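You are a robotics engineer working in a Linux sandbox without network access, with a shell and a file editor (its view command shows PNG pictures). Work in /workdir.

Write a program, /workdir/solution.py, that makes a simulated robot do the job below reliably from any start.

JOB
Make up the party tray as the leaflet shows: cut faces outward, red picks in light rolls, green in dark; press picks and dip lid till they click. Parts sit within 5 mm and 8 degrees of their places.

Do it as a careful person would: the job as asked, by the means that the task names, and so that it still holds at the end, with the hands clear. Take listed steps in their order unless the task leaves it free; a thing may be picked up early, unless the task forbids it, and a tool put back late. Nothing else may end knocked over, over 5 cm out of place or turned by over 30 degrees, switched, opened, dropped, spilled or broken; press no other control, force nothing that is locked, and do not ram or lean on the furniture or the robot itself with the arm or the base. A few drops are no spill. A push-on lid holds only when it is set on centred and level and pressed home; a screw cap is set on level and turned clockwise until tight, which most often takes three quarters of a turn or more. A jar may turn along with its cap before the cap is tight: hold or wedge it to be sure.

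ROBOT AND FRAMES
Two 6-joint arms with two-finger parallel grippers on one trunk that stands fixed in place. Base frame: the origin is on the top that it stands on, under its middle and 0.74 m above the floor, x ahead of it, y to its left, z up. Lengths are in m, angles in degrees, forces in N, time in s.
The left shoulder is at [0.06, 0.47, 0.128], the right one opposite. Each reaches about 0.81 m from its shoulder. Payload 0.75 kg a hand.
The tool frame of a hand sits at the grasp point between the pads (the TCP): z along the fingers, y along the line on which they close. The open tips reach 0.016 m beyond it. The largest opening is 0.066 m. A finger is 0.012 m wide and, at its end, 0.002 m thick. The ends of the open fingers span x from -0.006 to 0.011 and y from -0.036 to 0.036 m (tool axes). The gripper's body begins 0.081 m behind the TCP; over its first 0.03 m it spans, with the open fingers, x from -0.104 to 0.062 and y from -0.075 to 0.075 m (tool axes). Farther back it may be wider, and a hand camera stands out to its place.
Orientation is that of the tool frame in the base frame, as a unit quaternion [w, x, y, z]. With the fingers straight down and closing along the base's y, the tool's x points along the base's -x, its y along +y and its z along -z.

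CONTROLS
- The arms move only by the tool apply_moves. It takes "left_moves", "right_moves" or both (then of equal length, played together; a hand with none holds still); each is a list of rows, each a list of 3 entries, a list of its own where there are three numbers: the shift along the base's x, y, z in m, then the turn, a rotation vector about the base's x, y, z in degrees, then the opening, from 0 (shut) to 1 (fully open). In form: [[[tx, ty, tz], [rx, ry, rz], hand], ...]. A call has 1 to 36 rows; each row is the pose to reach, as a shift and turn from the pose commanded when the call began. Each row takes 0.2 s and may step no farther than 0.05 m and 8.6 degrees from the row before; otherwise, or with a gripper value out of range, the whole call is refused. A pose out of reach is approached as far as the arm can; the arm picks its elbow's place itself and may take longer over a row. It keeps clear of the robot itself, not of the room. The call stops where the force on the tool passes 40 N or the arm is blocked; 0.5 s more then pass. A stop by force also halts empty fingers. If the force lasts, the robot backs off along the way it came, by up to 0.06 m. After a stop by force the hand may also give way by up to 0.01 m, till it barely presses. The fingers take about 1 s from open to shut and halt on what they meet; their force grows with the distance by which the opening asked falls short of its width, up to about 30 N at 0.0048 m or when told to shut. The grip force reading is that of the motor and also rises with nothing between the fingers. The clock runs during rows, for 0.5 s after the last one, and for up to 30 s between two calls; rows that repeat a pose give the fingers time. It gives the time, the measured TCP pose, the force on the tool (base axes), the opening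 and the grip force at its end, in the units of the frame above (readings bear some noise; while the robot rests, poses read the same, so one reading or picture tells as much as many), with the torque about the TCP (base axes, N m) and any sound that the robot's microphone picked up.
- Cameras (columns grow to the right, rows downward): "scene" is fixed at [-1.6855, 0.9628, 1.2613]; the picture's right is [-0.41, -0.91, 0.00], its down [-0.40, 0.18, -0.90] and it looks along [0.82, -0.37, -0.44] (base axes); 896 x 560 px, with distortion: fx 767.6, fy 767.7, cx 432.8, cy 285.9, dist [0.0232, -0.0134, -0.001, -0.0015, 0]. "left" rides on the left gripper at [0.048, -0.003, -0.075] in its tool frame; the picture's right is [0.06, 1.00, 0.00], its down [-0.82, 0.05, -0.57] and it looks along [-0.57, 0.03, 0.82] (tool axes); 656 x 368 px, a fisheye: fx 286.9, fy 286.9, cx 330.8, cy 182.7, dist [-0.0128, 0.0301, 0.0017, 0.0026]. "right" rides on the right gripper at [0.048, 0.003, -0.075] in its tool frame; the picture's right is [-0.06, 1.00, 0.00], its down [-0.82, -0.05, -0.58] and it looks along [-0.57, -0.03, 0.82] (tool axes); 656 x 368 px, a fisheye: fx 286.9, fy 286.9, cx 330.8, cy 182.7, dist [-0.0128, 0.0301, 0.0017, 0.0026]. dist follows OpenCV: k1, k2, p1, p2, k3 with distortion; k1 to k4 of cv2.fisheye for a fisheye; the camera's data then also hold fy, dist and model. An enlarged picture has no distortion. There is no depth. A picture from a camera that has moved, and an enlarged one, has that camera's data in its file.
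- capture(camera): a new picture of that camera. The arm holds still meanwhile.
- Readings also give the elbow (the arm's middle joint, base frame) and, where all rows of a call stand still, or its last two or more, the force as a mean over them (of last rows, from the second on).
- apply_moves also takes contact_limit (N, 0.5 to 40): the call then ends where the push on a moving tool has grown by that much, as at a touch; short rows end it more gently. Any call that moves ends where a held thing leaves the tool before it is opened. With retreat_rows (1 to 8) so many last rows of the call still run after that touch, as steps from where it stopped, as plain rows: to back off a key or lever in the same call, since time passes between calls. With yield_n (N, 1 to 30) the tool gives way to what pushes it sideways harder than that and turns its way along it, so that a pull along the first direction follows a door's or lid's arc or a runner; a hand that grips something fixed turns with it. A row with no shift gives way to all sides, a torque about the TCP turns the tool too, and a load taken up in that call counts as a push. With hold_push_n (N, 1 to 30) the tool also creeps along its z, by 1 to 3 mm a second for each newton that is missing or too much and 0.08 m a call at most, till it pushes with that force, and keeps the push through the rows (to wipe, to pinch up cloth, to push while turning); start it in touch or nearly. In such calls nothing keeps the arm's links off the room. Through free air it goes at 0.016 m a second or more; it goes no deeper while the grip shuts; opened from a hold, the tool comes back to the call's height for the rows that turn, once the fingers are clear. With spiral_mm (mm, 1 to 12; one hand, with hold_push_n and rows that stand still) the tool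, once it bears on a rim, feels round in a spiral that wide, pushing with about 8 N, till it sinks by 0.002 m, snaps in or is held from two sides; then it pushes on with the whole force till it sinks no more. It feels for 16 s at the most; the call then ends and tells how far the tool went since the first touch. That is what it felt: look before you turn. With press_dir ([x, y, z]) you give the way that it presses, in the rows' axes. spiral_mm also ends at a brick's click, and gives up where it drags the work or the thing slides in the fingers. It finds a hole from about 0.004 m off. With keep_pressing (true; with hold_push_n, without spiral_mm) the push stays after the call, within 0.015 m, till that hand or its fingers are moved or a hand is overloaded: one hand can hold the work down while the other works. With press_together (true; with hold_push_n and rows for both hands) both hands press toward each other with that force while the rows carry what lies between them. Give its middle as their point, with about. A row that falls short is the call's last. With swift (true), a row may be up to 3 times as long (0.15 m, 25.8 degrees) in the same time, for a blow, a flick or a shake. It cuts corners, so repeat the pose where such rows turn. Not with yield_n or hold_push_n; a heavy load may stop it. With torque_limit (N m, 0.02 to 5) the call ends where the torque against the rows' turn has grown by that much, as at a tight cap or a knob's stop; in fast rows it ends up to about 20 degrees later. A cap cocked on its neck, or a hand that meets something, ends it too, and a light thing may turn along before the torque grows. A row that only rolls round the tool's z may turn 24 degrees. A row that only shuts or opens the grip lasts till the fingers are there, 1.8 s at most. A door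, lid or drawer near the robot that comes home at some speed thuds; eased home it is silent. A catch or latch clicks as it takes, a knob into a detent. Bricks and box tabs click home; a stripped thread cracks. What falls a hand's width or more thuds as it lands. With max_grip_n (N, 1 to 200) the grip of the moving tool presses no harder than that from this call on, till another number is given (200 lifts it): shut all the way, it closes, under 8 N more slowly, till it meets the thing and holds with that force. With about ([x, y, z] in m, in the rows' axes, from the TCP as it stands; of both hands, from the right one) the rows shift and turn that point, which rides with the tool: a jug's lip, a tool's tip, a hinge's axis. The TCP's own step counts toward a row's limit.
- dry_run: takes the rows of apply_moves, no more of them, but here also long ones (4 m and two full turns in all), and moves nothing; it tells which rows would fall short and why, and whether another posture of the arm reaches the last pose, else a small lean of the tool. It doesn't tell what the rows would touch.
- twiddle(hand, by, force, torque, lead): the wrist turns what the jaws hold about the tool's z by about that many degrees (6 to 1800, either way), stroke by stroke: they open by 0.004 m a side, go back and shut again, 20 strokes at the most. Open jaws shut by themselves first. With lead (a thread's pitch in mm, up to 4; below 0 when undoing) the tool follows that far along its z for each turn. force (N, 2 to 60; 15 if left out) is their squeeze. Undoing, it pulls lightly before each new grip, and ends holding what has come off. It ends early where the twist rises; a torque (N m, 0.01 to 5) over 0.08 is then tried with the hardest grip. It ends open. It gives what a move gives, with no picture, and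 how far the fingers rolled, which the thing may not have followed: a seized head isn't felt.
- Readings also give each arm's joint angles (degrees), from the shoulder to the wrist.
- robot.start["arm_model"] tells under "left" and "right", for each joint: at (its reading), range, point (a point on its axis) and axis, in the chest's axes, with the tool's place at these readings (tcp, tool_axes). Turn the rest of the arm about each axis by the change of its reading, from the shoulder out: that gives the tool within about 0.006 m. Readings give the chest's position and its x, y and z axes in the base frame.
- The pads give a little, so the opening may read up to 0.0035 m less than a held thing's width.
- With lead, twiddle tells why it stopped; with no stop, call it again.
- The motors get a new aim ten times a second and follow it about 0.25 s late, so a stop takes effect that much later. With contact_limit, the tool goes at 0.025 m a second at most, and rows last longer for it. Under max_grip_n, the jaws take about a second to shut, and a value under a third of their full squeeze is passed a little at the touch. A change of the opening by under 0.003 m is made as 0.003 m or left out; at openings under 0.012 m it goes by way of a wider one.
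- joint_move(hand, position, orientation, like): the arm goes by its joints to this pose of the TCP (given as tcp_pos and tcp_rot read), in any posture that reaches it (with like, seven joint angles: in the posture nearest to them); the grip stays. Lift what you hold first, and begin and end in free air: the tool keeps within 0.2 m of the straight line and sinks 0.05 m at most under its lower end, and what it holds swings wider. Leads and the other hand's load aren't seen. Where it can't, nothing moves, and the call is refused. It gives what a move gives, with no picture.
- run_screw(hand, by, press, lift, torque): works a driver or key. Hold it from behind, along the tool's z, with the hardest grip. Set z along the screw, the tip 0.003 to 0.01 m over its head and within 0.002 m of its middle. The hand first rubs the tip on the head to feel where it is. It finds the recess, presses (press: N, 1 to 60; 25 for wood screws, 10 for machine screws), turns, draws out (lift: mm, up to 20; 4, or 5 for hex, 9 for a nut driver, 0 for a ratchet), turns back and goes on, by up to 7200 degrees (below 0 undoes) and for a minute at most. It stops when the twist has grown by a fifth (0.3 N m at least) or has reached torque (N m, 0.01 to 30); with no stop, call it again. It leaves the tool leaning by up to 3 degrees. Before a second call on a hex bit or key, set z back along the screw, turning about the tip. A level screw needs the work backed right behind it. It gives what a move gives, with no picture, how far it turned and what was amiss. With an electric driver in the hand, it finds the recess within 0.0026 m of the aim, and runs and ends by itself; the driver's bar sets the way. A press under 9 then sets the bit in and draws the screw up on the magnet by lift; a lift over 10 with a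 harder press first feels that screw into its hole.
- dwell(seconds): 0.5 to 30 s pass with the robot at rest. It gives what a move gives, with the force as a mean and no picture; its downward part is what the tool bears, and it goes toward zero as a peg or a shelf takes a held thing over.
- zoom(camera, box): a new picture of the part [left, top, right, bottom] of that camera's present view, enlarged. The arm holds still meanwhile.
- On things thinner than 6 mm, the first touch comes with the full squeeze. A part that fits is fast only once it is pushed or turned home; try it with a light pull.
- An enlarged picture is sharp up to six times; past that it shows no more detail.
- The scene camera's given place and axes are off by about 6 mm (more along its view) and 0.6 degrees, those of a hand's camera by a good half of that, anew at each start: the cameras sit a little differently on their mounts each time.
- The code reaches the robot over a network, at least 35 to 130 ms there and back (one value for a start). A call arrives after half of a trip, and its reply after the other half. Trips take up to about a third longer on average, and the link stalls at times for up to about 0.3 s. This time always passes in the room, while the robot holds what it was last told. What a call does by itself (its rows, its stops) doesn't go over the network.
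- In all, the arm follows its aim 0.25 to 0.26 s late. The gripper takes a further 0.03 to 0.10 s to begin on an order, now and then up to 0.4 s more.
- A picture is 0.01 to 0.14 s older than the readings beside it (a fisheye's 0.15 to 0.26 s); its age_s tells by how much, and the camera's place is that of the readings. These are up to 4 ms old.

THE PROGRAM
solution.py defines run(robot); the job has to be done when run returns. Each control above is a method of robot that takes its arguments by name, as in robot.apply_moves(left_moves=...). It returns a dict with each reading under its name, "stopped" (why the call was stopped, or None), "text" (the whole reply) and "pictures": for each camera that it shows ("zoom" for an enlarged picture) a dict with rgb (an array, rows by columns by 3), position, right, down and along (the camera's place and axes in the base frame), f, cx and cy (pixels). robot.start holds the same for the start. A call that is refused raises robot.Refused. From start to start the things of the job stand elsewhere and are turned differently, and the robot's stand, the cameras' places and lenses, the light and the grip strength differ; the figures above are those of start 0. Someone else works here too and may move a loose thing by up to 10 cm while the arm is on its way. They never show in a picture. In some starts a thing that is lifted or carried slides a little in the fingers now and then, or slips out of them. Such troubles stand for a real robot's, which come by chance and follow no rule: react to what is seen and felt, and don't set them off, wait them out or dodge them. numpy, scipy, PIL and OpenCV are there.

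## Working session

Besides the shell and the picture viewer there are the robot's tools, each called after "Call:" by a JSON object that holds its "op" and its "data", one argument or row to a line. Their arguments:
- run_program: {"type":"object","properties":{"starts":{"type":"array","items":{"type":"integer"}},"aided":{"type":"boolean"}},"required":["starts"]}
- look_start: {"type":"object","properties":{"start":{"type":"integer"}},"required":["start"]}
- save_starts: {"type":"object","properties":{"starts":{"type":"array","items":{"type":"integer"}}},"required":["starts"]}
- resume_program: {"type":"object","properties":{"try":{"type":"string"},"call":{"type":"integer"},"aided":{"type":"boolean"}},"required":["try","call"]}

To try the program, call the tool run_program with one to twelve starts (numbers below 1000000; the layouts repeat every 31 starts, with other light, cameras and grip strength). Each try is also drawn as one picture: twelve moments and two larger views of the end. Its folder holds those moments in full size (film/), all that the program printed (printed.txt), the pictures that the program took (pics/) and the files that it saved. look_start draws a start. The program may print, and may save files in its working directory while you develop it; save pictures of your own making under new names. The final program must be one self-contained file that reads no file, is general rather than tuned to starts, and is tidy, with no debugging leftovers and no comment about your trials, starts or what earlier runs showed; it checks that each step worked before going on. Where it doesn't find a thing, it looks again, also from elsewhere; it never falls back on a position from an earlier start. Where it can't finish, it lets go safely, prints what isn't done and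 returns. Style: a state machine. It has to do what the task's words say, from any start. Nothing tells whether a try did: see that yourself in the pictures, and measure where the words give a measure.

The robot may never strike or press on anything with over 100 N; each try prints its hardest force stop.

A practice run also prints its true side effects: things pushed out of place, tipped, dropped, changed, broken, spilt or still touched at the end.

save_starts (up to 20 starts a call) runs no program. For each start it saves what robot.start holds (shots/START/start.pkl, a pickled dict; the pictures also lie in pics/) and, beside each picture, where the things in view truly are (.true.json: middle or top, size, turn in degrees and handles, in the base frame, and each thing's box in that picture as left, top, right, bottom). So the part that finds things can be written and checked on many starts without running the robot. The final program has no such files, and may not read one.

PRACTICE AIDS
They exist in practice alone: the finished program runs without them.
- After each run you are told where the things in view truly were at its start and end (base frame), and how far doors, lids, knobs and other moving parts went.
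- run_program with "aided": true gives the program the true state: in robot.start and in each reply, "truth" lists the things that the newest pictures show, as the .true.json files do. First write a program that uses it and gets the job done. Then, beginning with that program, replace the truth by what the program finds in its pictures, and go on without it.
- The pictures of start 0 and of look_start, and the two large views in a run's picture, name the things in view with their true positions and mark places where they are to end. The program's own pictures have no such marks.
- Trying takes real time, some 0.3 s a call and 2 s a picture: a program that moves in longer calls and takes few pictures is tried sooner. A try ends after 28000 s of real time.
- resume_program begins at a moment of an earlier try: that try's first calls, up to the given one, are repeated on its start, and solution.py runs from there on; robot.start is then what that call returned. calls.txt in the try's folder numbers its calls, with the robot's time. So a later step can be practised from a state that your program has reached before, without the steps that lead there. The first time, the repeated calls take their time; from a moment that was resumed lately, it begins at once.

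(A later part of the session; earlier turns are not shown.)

View /workdir/v/sc0.png

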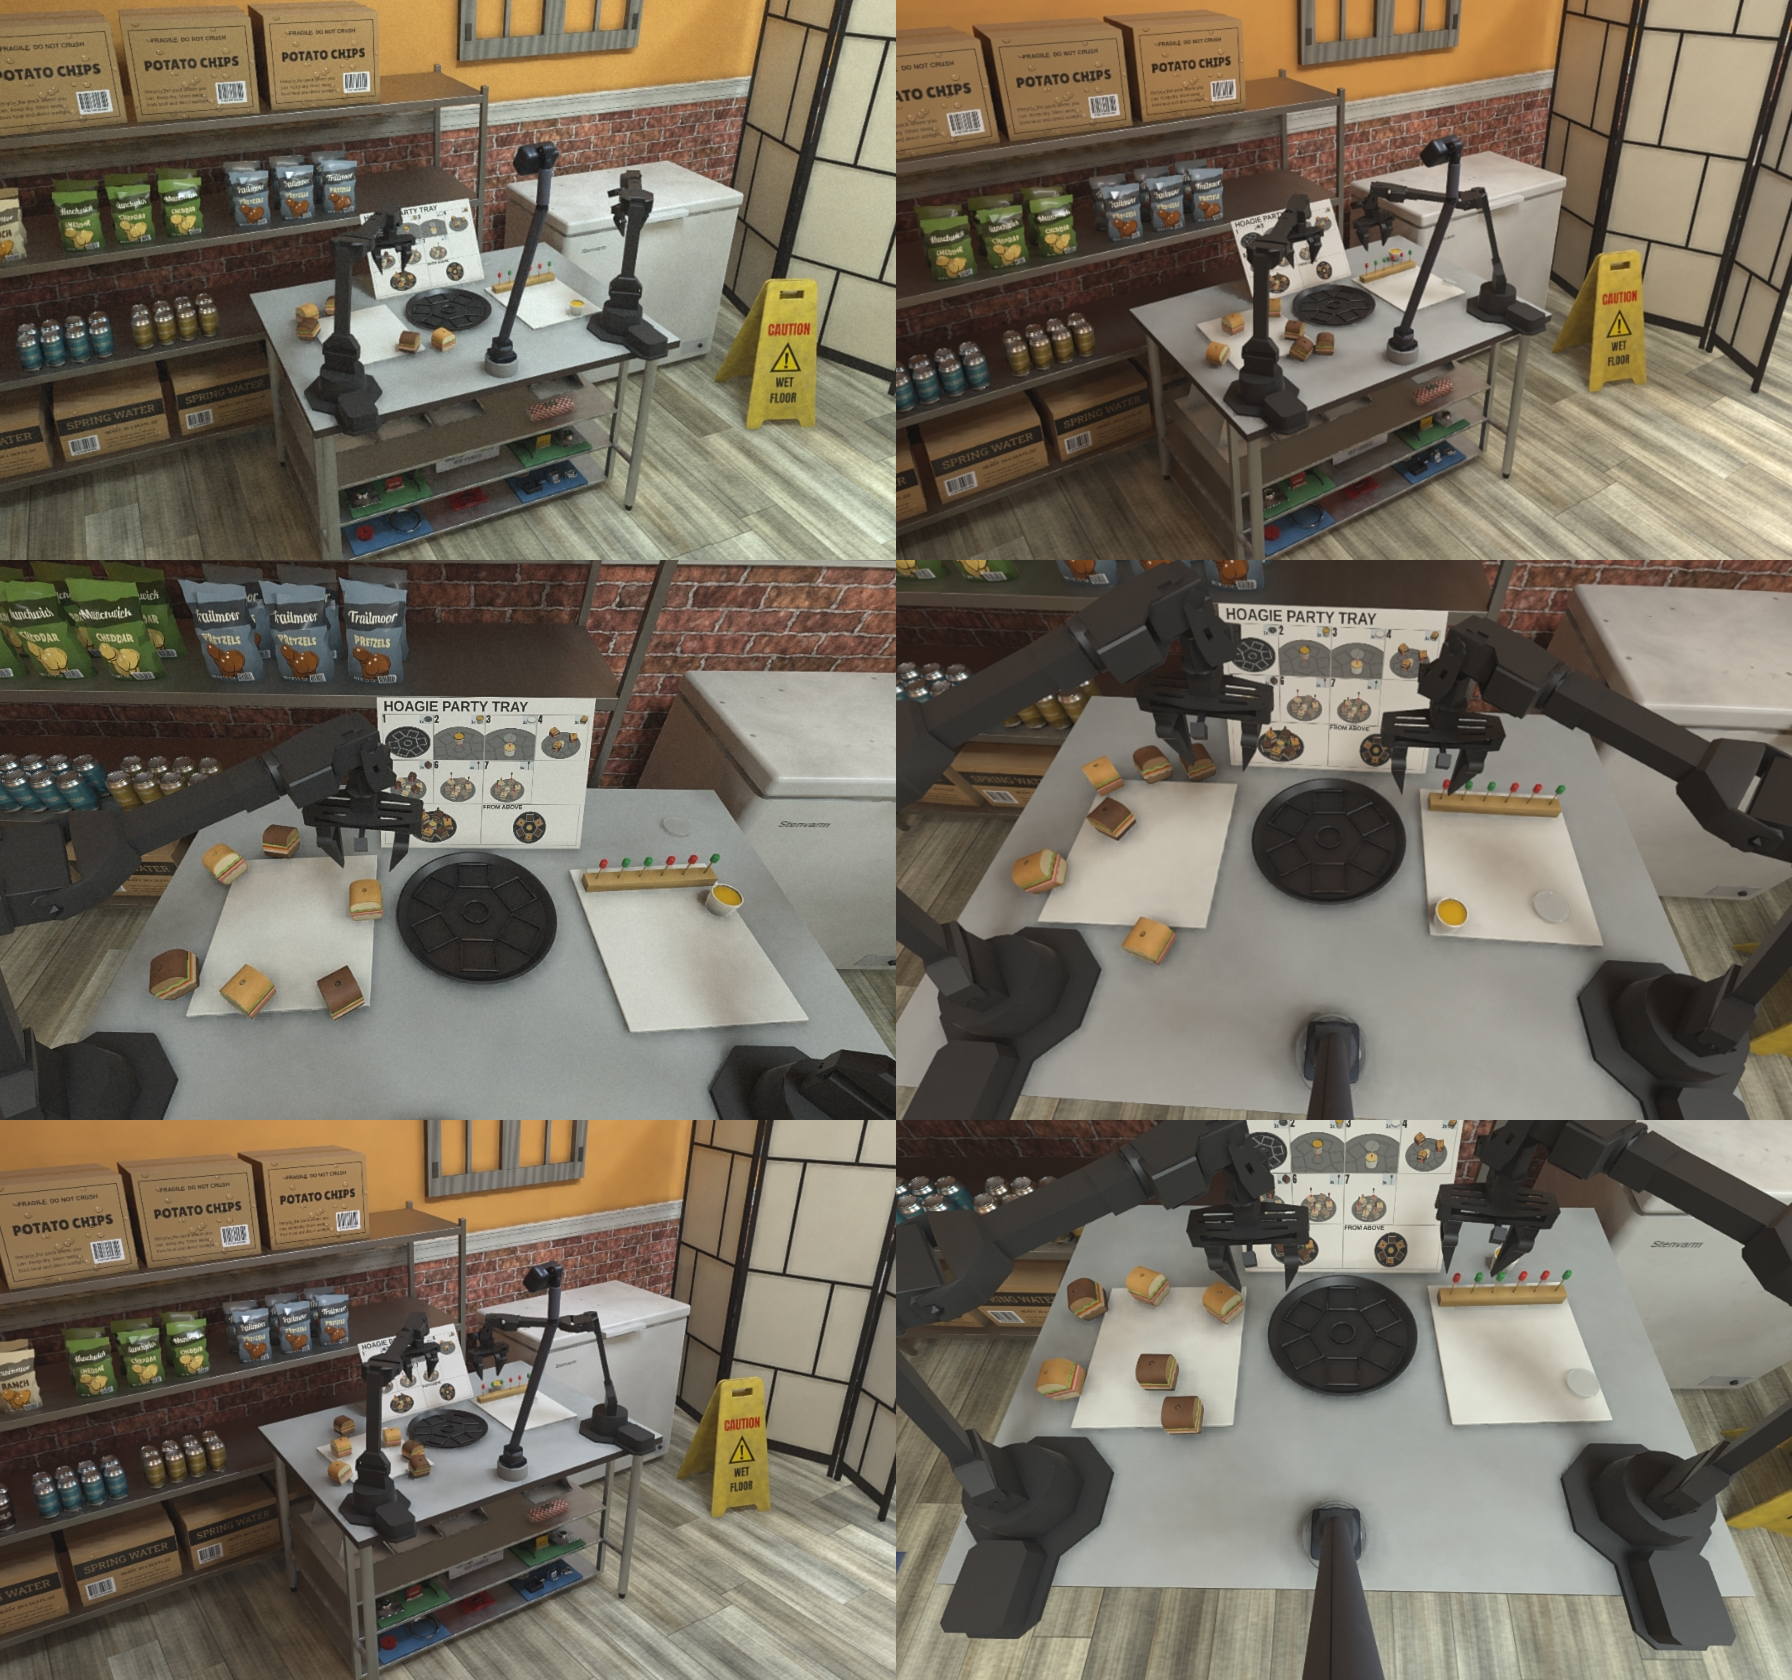

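```bash
cd /workdir; cat > solution.py <<'E'
import numpy as np, cv2
def run(robot):
    def z(name,box):
        r=robot.zoom(camera='scene',box=box)
        p=r['pictures']['zoom']
        print(name,{k:(v if k!='rgb' else v.shape) for k,v in p.items()})
        print(r['text'])
        cv2.imwrite(f'z_{name}.png',p['rgb'][...,::-1])
    rows=[[[0,0.03*(i+1),0.01*(i+1)],[0,0,0],1] for i in range(10)]
    r=robot.apply_moves(left_moves=rows)
    print(r['text']); print(r.keys(), r['pictures'].keys())
    z('leaf',[370,130,610,295])
    z('leafa',[370,140,490,215])
    z('leafb',[480,140,600,215])
    z('leafc',[370,195,490,290])
    z('leafd',[480,215,600,290])
    z('plat',[380,280,580,430])
    z('picks',[570,270,760,370])
    z('rolls',[130,370,390,470])
    z('lid',[630,240,730,300])
E
```

```text
(no output)
```

Call:
{"op": "run_program", "data": {
  "starts": [2]
}}

```text
start 2: the program ran to its end; ended at 3 s after 10 calls; force stops 0; side effects: none; picture: runs/003_start2/film.png
truly, at the start (base frame, m): party platter middle [0.39, -0.06, 0.008], turned -90.0 degrees; ham hoagie portion middle [0.216, 0.297, 0.038], turned -119.0 degrees; turkey hoagie portion middle [0.244, 0.424, 0.033], turned 113.0 degrees; ham hoagie portion middle [0.475, 0.427, 0.036], turned 141.0 degrees; turkey hoagie portion middle [0.217, 0.156, 0.038], turned -147.0 degrees; ham hoagie portion middle [0.391, 0.14, 0.038], turned -81.0 degrees; turkey hoagie portion middle [0.542, 0.334, 0.033], turned -9.0 degrees; honey mustard dip middle [0.407, -0.506, 0.03], turned -128.0 degrees; bead pick middle [0.455, -0.292, 0.046], turned -85.0 degrees; bead pick middle [0.459, -0.334, 0.046], turned -85.0 degrees; bead pick middle [0.466, -0.417, 0.046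], turned -85.0 degrees; bead pick middle [0.462, -0.375, 0.046], turned -85.0 degrees; bead pick middle [0.47, -0.459, 0.046], turned -85.0 degrees; bead pick middle [0.473, -0.501, 0.046], turned -85.0 degrees; dip lid middle [0.632, -0.516, 0.005], turned 84.0 degrees; cutting board middle [0.358, 0.265, 0.005], turned -86.0 degrees
truly, at the end (base frame, m): party platter middle [0.39, -0.06, 0.008], turned -90.0 degrees; ham hoagie portion middle [0.216, 0.297, 0.038], turned -119.0 degrees; turkey hoagie portion middle [0.244, 0.424, 0.033], turned 113.0 degrees; ham hoagie portion middle [0.475, 0.427, 0.036], turned 141.0 degrees; turkey hoagie portion middle [0.217, 0.156, 0.038], turned -147.0 degrees; ham hoagie portion middle [0.391, 0.14, 0.038], turned -81.0 degrees; turkey hoagie portion middle [0.542, 0.334, 0.033], turned -9.0 degrees; honey mustard dip middle [0.407, -0.506, 0.03], turned -128.0 degrees; bead pick middle [0.455, -0.292, 0.046], turned -85.0 degrees; bead pick middle [0.459, -0.334, 0.046], turned -85.0 degrees; bead pick middle [0.466, -0.417, 0.046], turned -85.0 degrees; bead pick middle [0.462, -0.375, 0.046], turned -85.0 degrees; bead pick middle [0.47, -0.459, 0.046], turned -85.0 degrees; bead pick middle [0.473, -0.501, 0.046], turned -85.0 degrees; dip lid middle [0.632, -0.516, 0.005], turned 84.0 degrees; cutting board middle [0.358, 0.265, 0.005], turned -86.0 degrees
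eafa {'position': array([-0.0759,  0.003 ,  0.6648]), 'right': array([ 0.0353, -0.9994,  0.    ]), 'down': array([-0.7239, -0.0256, -0.6895]), 'along': array([ 0.689 ,  0.0243, -0.7243]), 'f': 3208.4, 'cx': 468.1, 'cy': 1089.6, 'age_s': 0.016, 'rgb': (563, 896, 3)}
7.48 times; it has an f, cx and cy of its own
leafb {'position': array([-0.0759,  0.003 ,  0.6648]), 'right': array([ 0.0353, -0.9994,  0.    ]), 'down': array([-0.7239, -0.0256, -0.6895]), 'along': array([ 0.689 ,  0.0243, -0.7243]), 'f': 3210.6, 'cx': -352.7, 'cy': 1089.8, 'age_s': 0.043, 'rgb': (563, 896, 3)}
7.48 times; it has an f, cx and cy of its own
leafc {'position': array([-0.0759,  0.003 ,  0.6648]), 'right': array([ 0.0353, -0.9994,  0.    ]), 'down': array([-0.7239, -0.0256, -0.6895]), 'along': array([ 0.689 ,  0.0243, -0.7243]), 'f': 2548.8, 'cx': 464.2, 'cy': 538.9, 'age_s': 0.043, 'rgb': (563, 896, 3)}
5.94 times; it has an f, cx and cy of its own
leafd {'position': array([-0.0759,  0.003 ,  0.6648]), 'right': array([ 0.0353, -0.9994,  0.    ]), 'down': array([-0.7239, -0.0256, -0.6895]), 'along': array([ 0.689 ,  0.0243, -0.7243]), 'f': 3210.6, 'cx': -353.2, 'cy': 530.8, 'age_s': 0.023, 'rgb': (563, 896, 3)}
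7.48 times; it has an f, cx and cy of its own
plat {'position': array([-0.0759,  0.003 ,  0.6648]), 'right': array([ 0.0353, -0.9994,  0.    ]), 'down': array([-0.7239, -0.0256, -0.6895]), 'along': array([ 0.689 ,  0.0243, -0.7243]), 'f': 1612.7, 'cx': 270.9, 'cy': 22.1, 'age_s': 0.023, 'rgb': (563, 896, 3)}
3.76 times; it has an f, cx and cy of its own
picks {'position': array([-0.0759,  0.003 ,  0.6648]), 'right': array([ 0.0353, -0.9994,  0.    ]), 'down': array([-0.7239, -0.0256, -0.6895]), 'along': array([ 0.689 ,  0.0243, -0.7243]), 'f': 2041.0, 'cx': -652.2, 'cy': 119.3, 'age_s': 0.046, 'rgb': (563, 896, 3)}
4.76 times; it has an f, cx and cy of its own
rolls {'position': array([-0.0759,  0.003 ,  0.6648]), 'right': array([ 0.0353, -0.9994,  0.    ]), 'down': array([-0.7239, -0.0256, -0.6895]), 'along': array([ 0.689 ,  0.0243, -0.7243]), 'f': 1496.4, 'cx': 1044.2, 'cy': -184.1, 'age_s': 0.046, 'rgb': (563, 896, 3)}
3.49 times; it has an f, cx and cy of its own
lid {'position': array([-0.0759,  0.003 ,  0.6648]), 'right': array([ 0.0353, -0.9994,  0.    ]), 'down': array([-0.7239, -0.0256, -0.6895]), 'along': array([ 0.689 ,  0.0243, -0.7243]), 'f': 3880.9, 'cx': -1779.3, 'cy': 423.7, 'age_s': 0.036, 'rgb': (563, 896, 3)}
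9.04 times; it has an f, cx and cy of its own
```

Call:
{"op": "look_start", "data": {
  "start": 2
}}

```text
clock: 0.0
left_tcp_pos: [0.3344, 0.1095, 0.2081]
left_tcp_rot: [-0.005, 0.003, 1.0, 0.007]
left_force: [0.7, -0.5, 0.3]
left_wrist_torque: [0.0, -0.01, 0.01]
left_gripper_width: 0.0659
left_finger_force: 0.1
left_joint angles: [52.7, 19.7, 0.0, 67.0, 0.0, 94.3, 52.4]
left_elbow: [0.155, 0.3451, 0.39]
right_tcp_pos: [0.31, -0.7333, 0.1995]
right_tcp_rot: [-0.01, 0.002, 1.0, 0.011]
right_force: [1.1, 1.1, 0.4]
right_wrist_torque: [-0.01, -0.01, -0.02]
right_gripper_width: 0.0659
right_finger_force: 0.0
right_joint angles: [-46.4, 2.0, 0.0, 93.1, -0.1, 86.6, -46.3]
right_elbow: [0.1079, -0.5209, 0.4257]
chest position: [-0.0001, -0.0, 0.1279]
chest axes: [[1.0, 0.0, 0.0], [0.0, 1.0, 0.0], [0.0, 0.0, 1.0]]
head pan, tilt: [2.0, 46.4]
pictures: runs/004_start2/pics/000_scene.png, runs/004_start2/pics/000_right.png, runs/004_start2/pics/000_left.png
```

```bash
cd /workdir; ls -R runs/003_start2; head -40 runs/003_start2/printed.txt; cat runs/003_start2/calls.txt
```

```text
runs/003_start2:
calls.txt
film
film.png
pics
printed.txt
solution.py
z_leaf.png
z_leafa.png
z_leafb.png
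z_leafc.png
z_leafd.png
z_lid.png
z_picks.png
z_plat.png
z_rolls.png

runs/003_start2/film:
00_0s.png
01_0s.png
02_0s.png
03_0s.png
04_0s.png
05_0s.png
06_3s.png
07_3s.png
08_3s.png
09_3s.png
10_3s.png
11_3s.png

runs/003_start2/pics:
000_left.json
000_left.png
000_right.json
000_right.png
000_scene.json
000_scene.png
002_zoom.json
002_zoom.png
003_zoom.json
003_zoom.png
004_zoom.json
004_zoom.png
005_zoom.json
005_zoom.png
006_zoom.json
006_zoom.png
007_zoom.json
007_zoom.png
008_zoom.json
008_zoom.png
009_zoom.json
009_zoom.png
010_zoom.json
010_zoom.png
clock: 2.6
left_tcp_pos: [0.3367, 0.4078, 0.3069]
left_tcp_rot: [-0.014, 0.001, 1.0, 0.002]
left_force: [0.1, -0.6, -3.1]
left_wrist_torque: [-0.08, -0.1, 0.03]
left_gripper_width: 0.0659
left_finger_force: 0.0
left_joint angles: [12.6, -11.5, 0.0, 87.5, 0.2, 105.7, 12.4]
left_elbow: [0.0581, 0.4701, 0.4338]
right_tcp_pos: [0.3094, -0.7322, 0.1996]
right_tcp_rot: [-0.011, 0.002, 1.0, 0.012]
right_force: [-2.9, 2.5, -2.5]
right_wrist_torque: [-0.15, -0.12, 0.0]
right_gripper_width: 0.0659
right_finger_force: 0.0
right_joint angles: [-46.4, 2.0, 0.0, 93.1, -0.1, 86.8, -46.3]
right_elbow: [0.1079, -0.5209, 0.4257]
left joints allow a turn about the tool's z of: [180.0, -160.0]
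chest position: [-0.0001, -0.0, 0.1279]
chest axes: [[1.0, 0.0, 0.0], [0.0, 1.0, 0.0], [0.0, 0.0, 1.0]]
head pan, tilt: [2.0, 46.4]
dict_keys(['stopped', 'text', 'clock', 'left_tcp_pos', 'left_tcp_rot', 'left_force', 'left_wrist_torque', 'left_gripper_width', 'left_finger_force', 'left_joint angles', 'left_elbow', 'right_tcp_pos', 'right_tcp_rot', 'right_force', 'right_wrist_torque', 'right_gripper_width', 'right_finger_force', 'right_joint angles', 'right_elbow', "left joints allow a turn about the tool's z of", 'chest position', 'chest axes', 'head pan, tilt', 'pictures']) dict_keys([])
leaf {'position': array([-0.0759,  0.003 ,  0.6648]), 'right': array([ 0.0353, -0.9994,  0.    ]), 'down': array([-0.7239, -0.0256, -0.6895]), 'along': array([ 0.689 ,  0.0244, -0.7243]), 'f': 1469.6, 'cx': 252.3, 'cy': 531.7, 'age_s': 0.036, 'rgb': (563, 896, 3)}
3.42 times; it has an f, cx and cy of its own
leafa {'position': array([-0.0759,  0.003 ,  0.6648]), 'right': array([ 0.0353, -0.9994,  0.    ]), 'down': array([-0.7239, -0.0256, -0.6895]), 'along': array([ 0.689 ,  0.0243, -0.7243]), 'f': 3208.4, 'cx': 468.1, 'cy': 1089.6, 'age_s': 0.016, 'rgb': (563, 896, 3)}
7.48 times; it has an f, cx and cy of its own
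leafb {'position': array([-0.0759,  0.003 ,  0.6648]), 'right': array([ 0.0353, -0.9994,  0.    ]), 'down': array([-0.7239, -0.0256, -0.6895]), 'along': array([ 0.689 ,  0.0243, -0.7243]), 'f': 3210.6, 'cx': -352.7, 'cy': 1089.8, 'age_s': 0.043, 'rgb': (563, 896, 3)}
7.48 times; it has an f, cx and cy of its own
leafc {'position': array([-0.0759,  0.003 ,  0.6648]), 'right': array([ 0.0353, -0.9994,  0.    ]), 'down': array([-0.7239, -0.0256, -0.6895]), 'along': array([ 0.689 ,  0.0243, -0.7243]), 'f': 2548.8, 'cx': 464.2, 'cy': 538.9, 'age_s': 0.043, 'rgb': (563, 896, 3)}
5.94 times; it has an f, cx and cy of its own
leafd {'position': array([-0.0759,  0.003 ,  0.6648]), 'right': array([ 0.0353, -0.9994,  0.    ]), 'down': array([-0.7239, -0.0256, -0.6895]), 'along': array([ 0.689 ,  0.0243, -0.7243]), 'f': 3210.6, 'cx': -353.2, 'cy': 530.8, 'age_s': 0.023, 'rgb': (563, 896, 3)}
7.48 times; it has an f, cx and cy of its own
plat {'position': array([-0.0759,  0.003 ,  0.6648]), 'right': array([ 0.0353, -0.9994,  0.    ]), 'down': array([-0.7239, -0.0256, -0.6895]), 'along': array([ 0.689 ,  0.0243, -0.7243]), 'f': 1612.7, 'cx': 270.9, 'cy': 22.1, 'age_s': 0.023, 'rgb': (563, 896, 3)}
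3.76 times; it has an f, cx and cy of its own
picks {'position': array([-0.0759,  0.003 ,  0.6648]), 'right': array([ 0.0353, -0.9994,  0.    ]), 'down': array([-0.7239, -0.0256, -0.6895]), 'along': array([ 0.689 ,  0.0243, -0.7243]), 'f': 2041.0, 'cx': -652.2, 'cy': 119.3, 'age_s': 0.046, 'rgb': (563, 896, 3)}
4.76 times; it has an f, cx and cy of its own
rolls {'position': array([-0.0759,  0.003 ,  0.6648]), 'right': array([ 0.0353, -0.9994,  0.    ]), 'down': array([-0.7239, -0.0256, -0.6895]), 'along': array([ 0.689 ,  0.0243, -0.7243]), 'f': 1496.4, 'cx': 1044.2, 'cy': -184.1, 'age_s': 0.046, 'rgb': (563, 896, 3)}
3.49 times; it has an f, cx and cy of its own
lid {'position': array([-0.0759,  0.003 ,  0.6648]), 'right': array([ 0.0353, -0.9994,  0.    ]), 'down': array([-0.7239, -0.0256, -0.6895]), 'along': array([ 0.689 ,  0.0243, -0.7243]), 'f': 3880.9, 'cx': -1779.3, 'cy': 423.7, 'age_s': 0.036, 'rgb': (563, 896, 3)}
9.04 times; it has an f, cx and cy of its own
1 2.6 s apply_moves
2 2.6 s zoom
3 2.7 s zoom
4 2.8 s zoom
5 2.9 s zoom
6 2.9 s zoom
7 3.0 s zoom
8 3.1 s zoom
9 3.2 s zoom
10 3.3 s zoom
```

View /workdir/runs/004_start2/pics/000_scene.png

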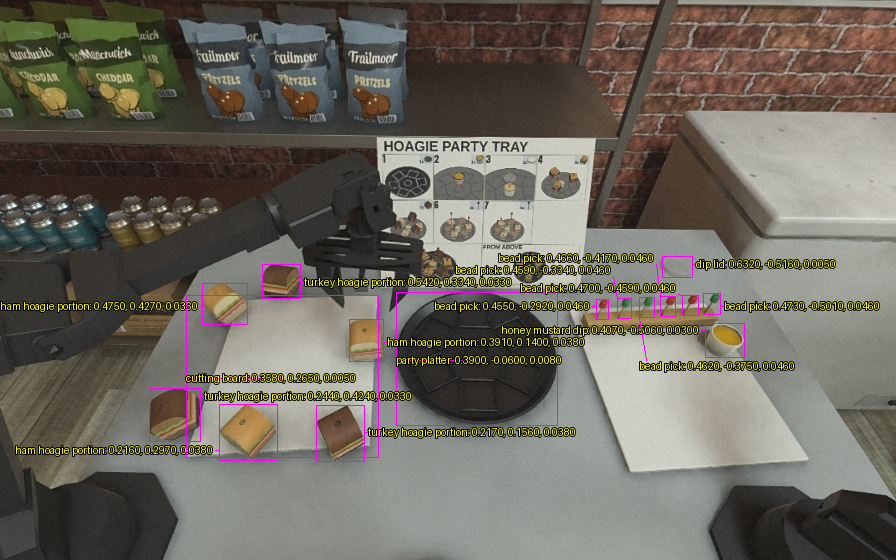

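```bash
cd /workdir/runs/003_start2; python3 -c "
import cv2,numpy as np
a=[cv2.imread(f'z_{n}.png') for n in ['leafa','leafb','leafc','leafd']]
cv2.imwrite('/workdir/v/a.png',np.vstack([np.hstack(a[:2]),np.hstack(a[2:])]))
a=[cv2.imread(f'z_{n}.png') for n in ['plat','picks','rolls','lid']]
cv2.imwrite('/workdir/v/b.png',np.vstack([np.hstack(a[:2]),np.hstack(a[2:])]))
"
```

```text
(no output)
```

View /workdir/v/a.png

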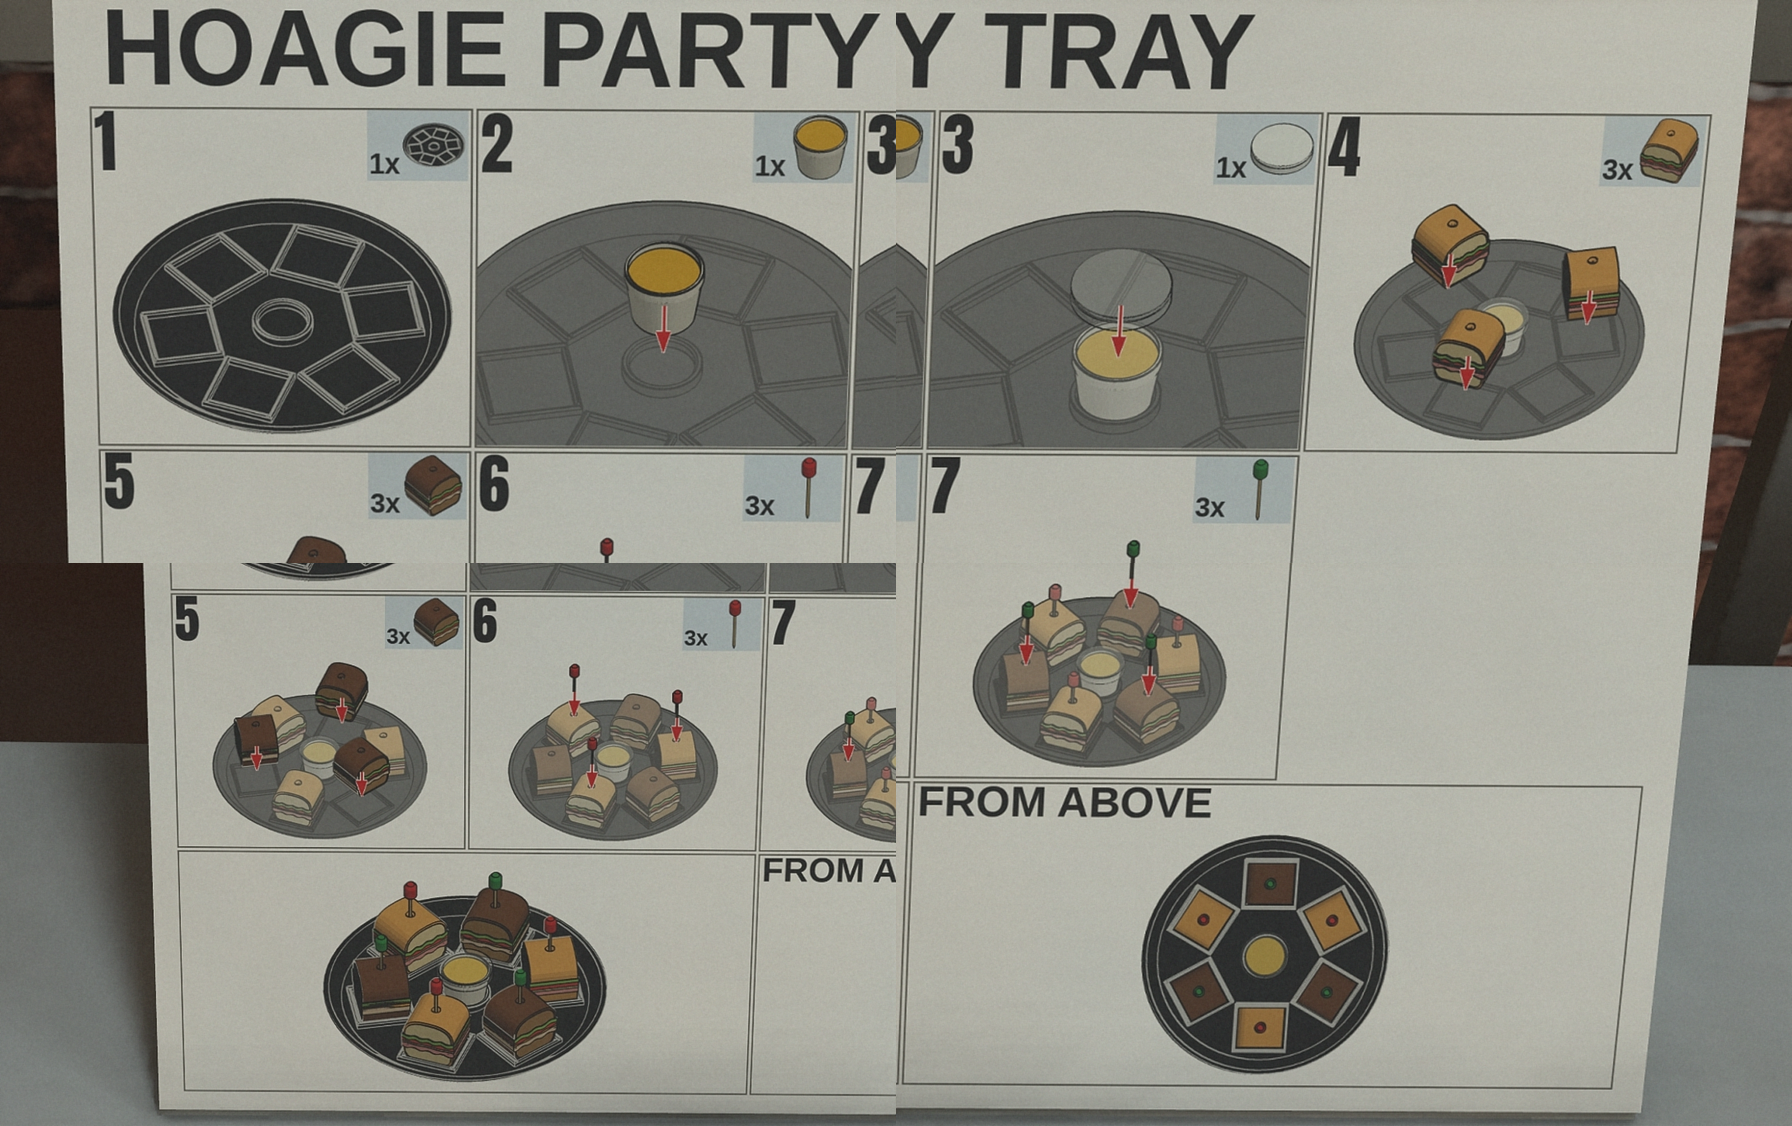

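View /workdir/v/b.png

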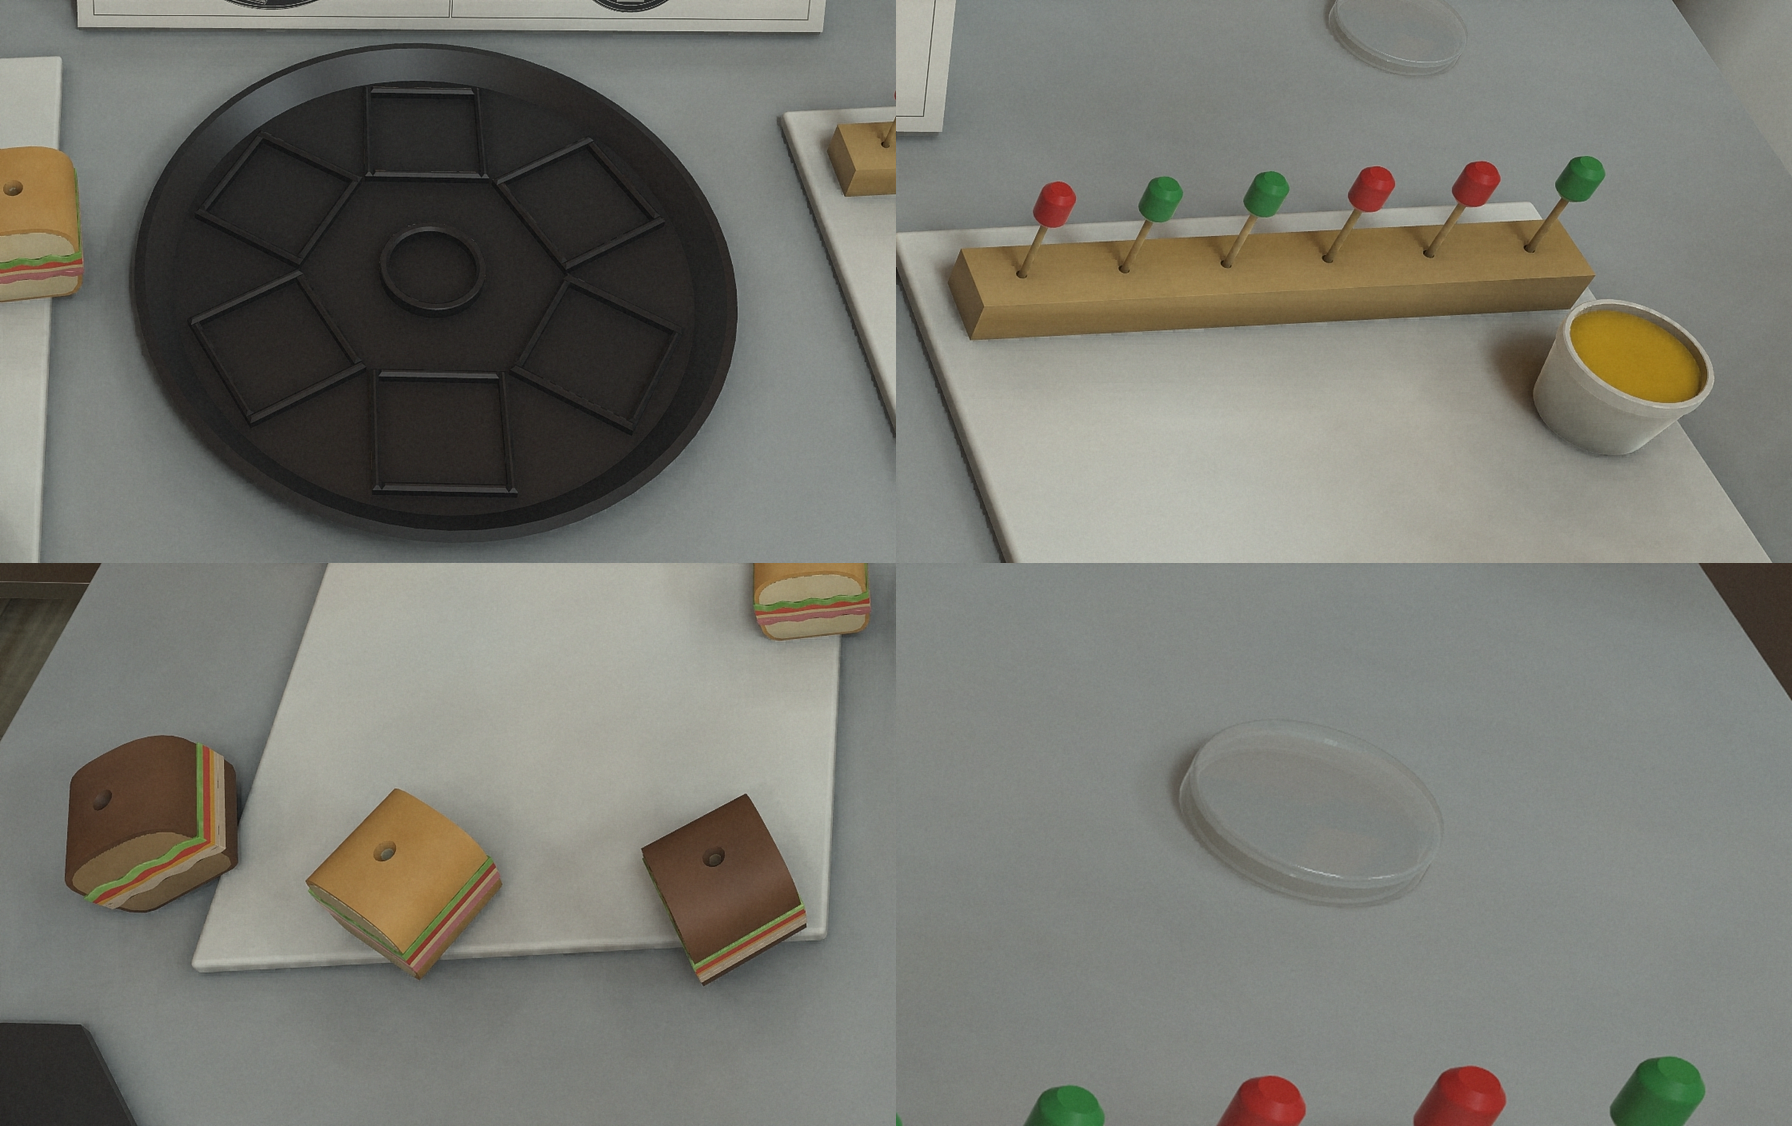

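```bash
cd /workdir; cat > ana2.py <<'E'
import json,pickle,numpy as np
R=[];
for i in range(31):
    th={}
    for c in ['scene','left','right']:
        for t in json.load(open(f'shots/{i}/pics/000_{c}.true.json'))['things']:
            th[(t['name'],tuple(t['centre']))]=t
    T=list(th.values())
    g=lambda n:[t for t in T if n in t['name']]
    p=g('platter')[0]; c=np.array(p['centre'][:2]); a=np.radians(p['yaw']+90)
    pk=np.array([c+0.092*np.array([np.cos(a+k*np.pi/3),np.sin(a+k*np.pi/3)]) for k in range(6)])
    dl=np.linalg.norm(pk-[.06,.47],axis=1); dr=np.linalg.norm(pk-[.06,-.47],axis=1)
    f=lambda L:' '.join(f"{t['centre'][0]:.2f},{t['centre'][1]:.2f},{t['centre'][2]:.3f}/t{t['tilt']}" for t in L)
    lf=g('leaflet')
    print(i,c,p['yaw'],'Lmax %.3f Rmax %.3f Rc %.3f'%(dl.max(),dr.max(),np.linalg.norm(c-[.06,-.47])),'cup',f(g('mustard')),'lid',f(g('lid')),'lf',lf[0]['centre'][:2] if lf else '', 'tilts',[t['tilt'] for t in g('hoagie') if t['tilt']], len(g('hoagie')))
    R+=[t['centre'] for t in g('hoagie')]
R=np.array(R); print(R.min(0),R.max(0)); d=np.linalg.norm(R[:,:2]-[.06,.47],axis=1); print(np.sort(d)[[0,1,2,3,5,10,-5,-2,-1]])
E
python3 ana2.py
```

```text
0 [ 0.384 -0.003] -87.0 Lmax 0.665 Rmax 0.660 Rc 0.568 cup 0.19,-0.38,0.030/t0 lid 0.69,-0.29,0.005/t0 lf [0.649, -0.015] tilts [16, 12] 6
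1 [ 0.39 -0.01] -90.0 Lmax 0.674 Rmax 0.658 Rc 0.566 cup 0.58,-0.43,0.020/t0 lid 0.29,-0.47,0.015/t21 lf  tilts [23, 20] 6
2 [ 0.39 -0.06] -90.0 Lmax 0.716 Rmax 0.617 Rc 0.526 cup 0.41,-0.51,0.030/t0 lid 0.63,-0.52,0.005/t0 lf  tilts [18, 16, 16] 6
3 [0.373 0.026] -86.0 Lmax 0.635 Rmax 0.678 Rc 0.587 cup 0.21,-0.18,0.030/t0 lid 0.25,-0.36,0.015/t0 lf  tilts [16, 11] 6
4 [0.371 0.015] -86.0 Lmax 0.643 Rmax 0.668 Rc 0.576 cup 0.55,-0.33,0.020/t0 lid 0.40,-0.38,0.015/t0 lf  tilts [14, 15] 6
5 [ 0.39 -0.01] -90.0 Lmax 0.674 Rmax 0.658 Rc 0.566 cup 0.57,-0.35,0.020/t0 lid 0.28,-0.44,0.015/t0 lf  tilts [19, 15] 6
6 [0.368 0.037] -95.0 Lmax 0.622 Rmax 0.685 Rc 0.593 cup 0.20,-0.25,0.030/t0 lid 0.65,-0.25,0.005/t0 lf [0.651, 0.051] tilts [15] 6
7 [ 0.378 -0.006] -87.0 Lmax 0.664 Rmax 0.654 Rc 0.563 cup 0.31,-0.22,0.030/t0 lid 0.63,-0.33,0.005/t0 lf  tilts [13, 16, 11] 6
8 [0.382 0.003] -94.0 Lmax 0.658 Rmax 0.664 Rc 0.572 cup 0.31,-0.50,0.023/t78 lid 0.40,-0.53,0.005/t0 lf  tilts [21, 14] 6
9 [ 0.38  -0.035] -93.0 Lmax 0.690 Rmax 0.632 Rc 0.540 cup 0.52,-0.46,0.020/t0 lid 0.27,-0.48,0.015/t0 lf  tilts [12, 17] 6
10 [ 0.364 -0.007] -89.0 Lmax 0.658 Rmax 0.646 Rc 0.554 cup 0.25,-0.20,0.030/t0 lid 0.63,-0.39,0.005/t0 lf  tilts [15, 11] 6
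11 [ 0.37  -0.013] -90.0 Lmax 0.666 Rmax 0.644 Rc 0.552 cup 0.35,-0.42,0.030/t0 lid 0.22,-0.23,0.015/t0 lf  tilts [15] 6
12 [ 0.39 -0.01] -90.0 Lmax 0.674 Rmax 0.658 Rc 0.566 cup 0.37,-0.27,0.030/t0 lid 0.52,-0.38,0.011/t12 lf  tilts [15, 15] 6
13 [ 0.385 -0.008] -88.0 Lmax 0.670 Rmax 0.656 Rc 0.565 cup 0.25,-0.49,0.030/t0 lid 0.38,-0.47,0.015/t0 lf  tilts [13] 6
14 [ 0.39 -0.06] -90.0 Lmax 0.716 Rmax 0.617 Rc 0.526 cup 0.36,-0.28,0.030/t0 lid 0.47,-0.58,0.005/t0 lf  tilts [22] 6
15 [ 0.353 -0.013] -88.0 Lmax 0.657 Rmax 0.635 Rc 0.543 cup 0.25,-0.42,0.030/t0 lid 0.46,-0.53,0.005/t0 lf  tilts [16, 14, 15, 15] 6
16 [ 0.39 -0.06] -90.0 Lmax 0.716 Rmax 0.617 Rc 0.526 cup 0.55,-0.38,0.025/t19 lid 0.18,-0.19,0.005/t0 lf  tilts [18, 14, 17] 6
17 [ 0.39 -0.01] -90.0 Lmax 0.674 Rmax 0.658 Rc 0.566 cup 0.24,-0.35,0.030/t0 lid 0.41,-0.53,0.005/t0 lf [0.65, -0.024] tilts [18] 6
18 [ 0.381 -0.068] -93.0 Lmax 0.718 Rmax 0.606 Rc 0.514 cup 0.38,-0.33,0.030/t0 lid 0.24,-0.49,0.015/t0 lf  tilts [15, 11] 6
19 [ 0.372 -0.026] -89.0 Lmax 0.678 Rmax 0.634 Rc 0.543 cup 0.20,-0.39,0.030/t0 lid 0.35,-0.50,0.014/t20 lf [0.65, -0.01] tilts [] 6
20 [ 0.374 -0.074] -83.0 Lmax 0.720 Rmax 0.595 Rc 0.505 cup 0.40,-0.43,0.030/t0 lid 0.26,-0.46,0.015/t0 lf [0.65, -0.06] tilts [20] 6
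21 [0.376 0.006] -89.0 Lmax 0.653 Rmax 0.663 Rc 0.571 cup 0.45,-0.52,0.020/t0 lid 0.41,-0.28,0.015/t0 lf [0.646, -0.045] tilts [22] 6
22 [ 0.39 -0.01] -90.0 Lmax 0.674 Rmax 0.658 Rc 0.566 cup 0.51,-0.39,0.026/t22 lid 0.26,-0.44,0.015/t0 lf  tilts [23, 14] 6
23 [ 0.386 -0.057] -92.0 Lmax 0.712 Rmax 0.618 Rc 0.526 cup 0.50,-0.34,0.025/t19 lid 0.12,-0.30,0.011/t12 lf  tilts [12, 13, 25] 6
24 [ 0.388 -0.008] -88.0 Lmax 0.672 Rmax 0.658 Rc 0.567 cup 0.57,-0.31,0.020/t0 lid 0.39,-0.42,0.015/t0 lf  tilts [23] 6
25 [ 0.39 -0.01] -90.0 Lmax 0.674 Rmax 0.658 Rc 0.566 cup 0.35,-0.23,0.030/t0 lid 0.42,-0.35,0.015/t0 lf  tilts [17, 12, 14, 13] 6
26 [ 0.39 -0.01] -90.0 Lmax 0.674 Rmax 0.658 Rc 0.566 cup 0.28,-0.22,0.030/t0 lid 0.24,-0.39,0.015/t0 lf  tilts [14, 11, 15] 6
27 [0.376 0.003] -86.0 Lmax 0.656 Rmax 0.660 Rc 0.569 cup 0.31,-0.23,0.030/t0 lid 0.65,-0.31,0.005/t0 lf [0.65, -0.01] tilts [13] 6
28 [0.374 0.003] -87.0 Lmax 0.655 Rmax 0.659 Rc 0.568 cup 0.32,-0.41,0.030/t0 lid 0.40,-0.24,0.015/t0 lf  tilts [19] 6
29 [0.37  0.009] -92.0 Lmax 0.647 Rmax 0.663 Rc 0.571 cup 0.33,-0.22,0.030/t0 lid 0.40,-0.39,0.015/t0 lf [0.65, -0.01] tilts [14, 11] 6
30 [0.381 0.009] -89.0 Lmax 0.654 Rmax 0.668 Rc 0.577 cup 0.24,-0.38,0.030/t0 lid 0.35,-0.38,0.015/t0 lf  tilts [15, 16] 6
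[ 0.133 -0.131  0.028] [0.581 0.515 0.038]
[0.14224275 0.14403125 0.15047923 0.1599625  0.16487874 0.16902663
 0.550892   0.56423842 0.61190359]
```

```bash
cd /workdir; python3 -c "
import cv2,numpy as np
ims=[cv2.imread(f'shots/{i}/pics/000_{c}.png') for i in (1,3,5,8) for c in ('left','right')]
cv2.imwrite('v/a.png',np.vstack([np.hstack(ims[j:j+2]) for j in (0,2,4,6)]))
"
```

```text
(no output)
```

View /workdir/v/a.png

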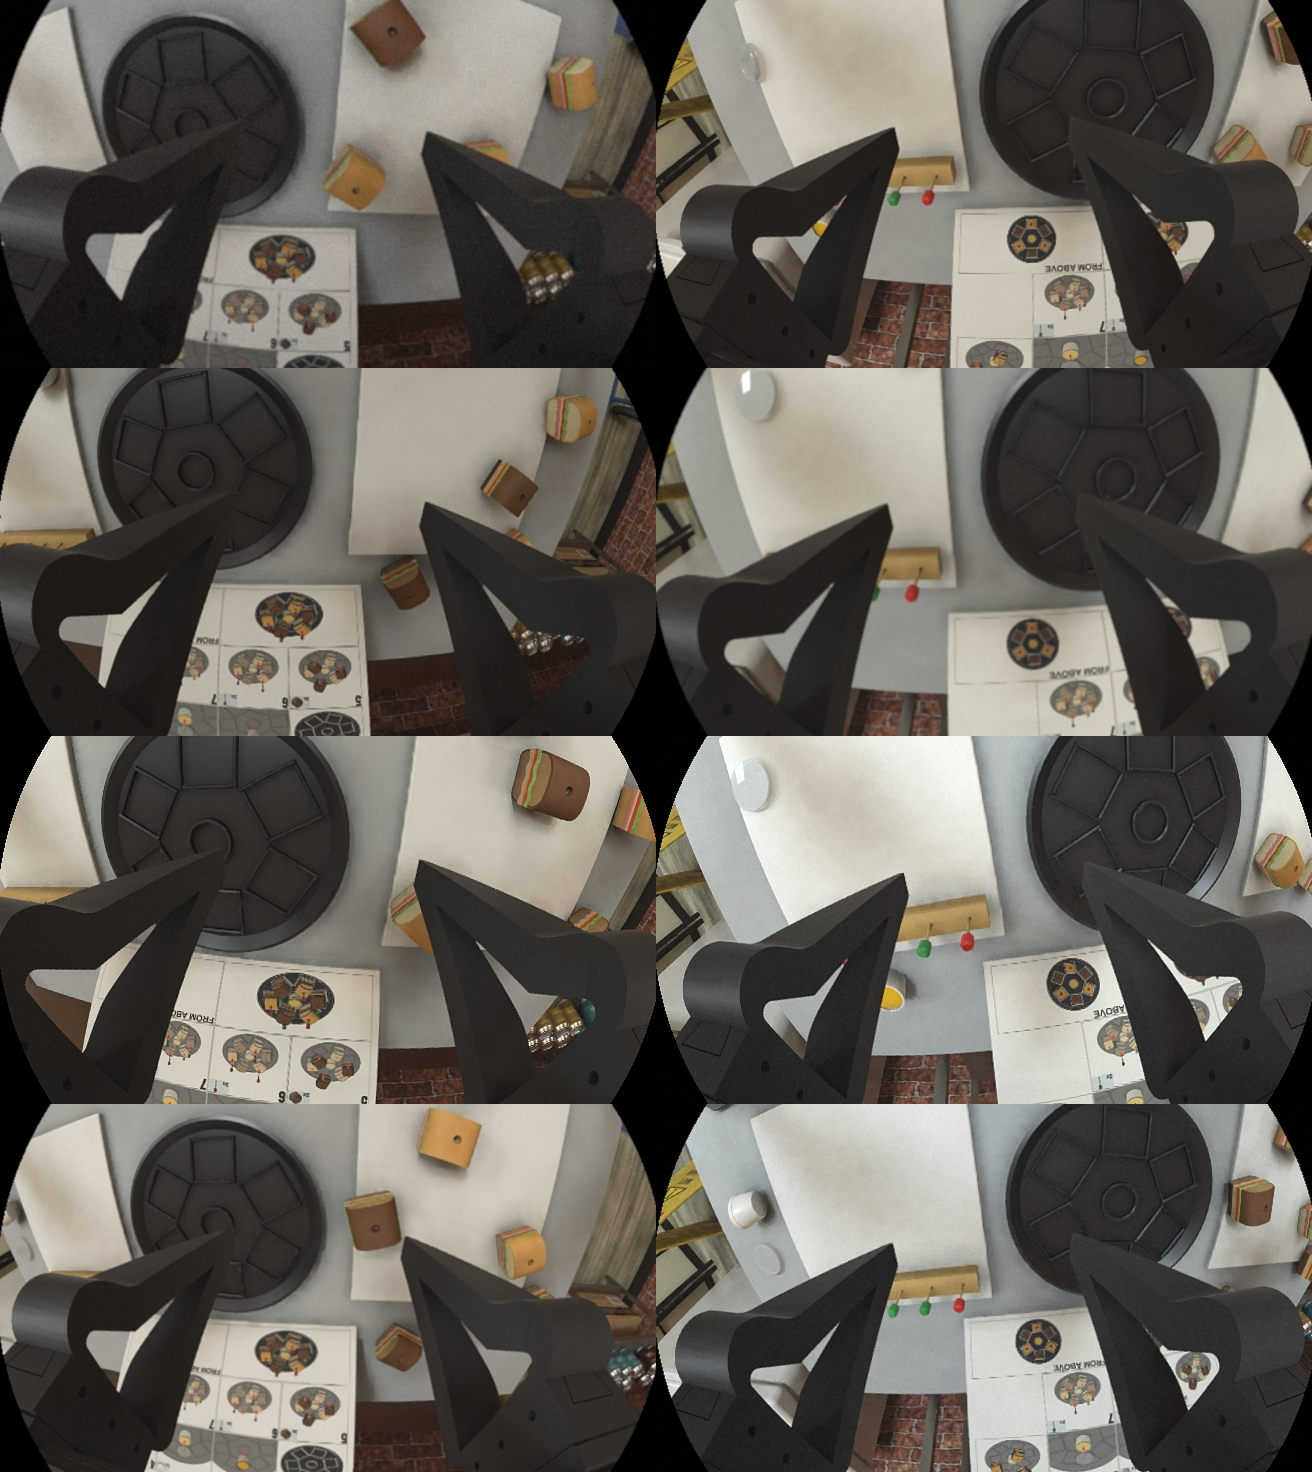

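```bash
cd /workdir; cat > lay.py <<'E'
import json,pickle,numpy as np,cv2
def things(i):
    th={}
    for c in ['scene','left','right']:
        for t in json.load(open(f'shots/{i}/pics/000_{c}.true.json'))['things']:
            th[(t['name'],tuple(t['centre']))]=t
    return list(th.values())
if __name__=='__main__':
  ims=[]
  S=290
  for i in range(32):
    im=np.full((240,400,3),200,np.uint8)
    P=lambda p:(int(200-p[1]*S),int(235-p[0]*S))
    if i<31:
      for t in sorted(things(i),key=lambda t:-t['size'][0]):
        c=np.array(t['centre'][:2]);a=np.radians(t['yaw']);R=np.array([[np.cos(a),-np.sin(a)],[np.sin(a),np.cos(a)]])
        col={'party':(30,30,30),'ham h':(60,170,240),'turke':(30,60,120),'honey':(0,255,255),'bead ':(0,0,255),'dip l':(255,100,0),'cutti':(255,255,255),'leafl':(150,200,150)}[t['name'][:5]]
        if t['name'][:5] in('party','honey','dip l','bead '): cv2.circle(im,P(c),int(t['size'][0]/2*S+.5),col,-1)
        else: cv2.fillPoly(im,[np.array([P(c+R@(np.array(t['size'][:2])/2*s)) for s in([1,1],[1,-1],[-1,-1],[-1,1])])],col)
        if t['tilt']>3: cv2.putText(im,str(t['tilt']),P(c),0,.35,(255,0,255),1)
      for y in(.47,-.47): cv2.circle(im,P((.06,y)),5,(0,0,0),-1); cv2.circle(im,P((.06,y)),int(.59*S),(120,120,120),1)
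      cv2.putText(im,str(i),(5,20),0,.7,(0,0,0),2)
    cv2.rectangle(im,(0,0),(399,239),(0,0,0),1)
    ims.append(im)
  cv2.imwrite('v/a.png',np.vstack([np.hstack(ims[j:j+4]) for j in range(0,32,4)]))
E
python3 lay.py
```

```text
(no output)
```

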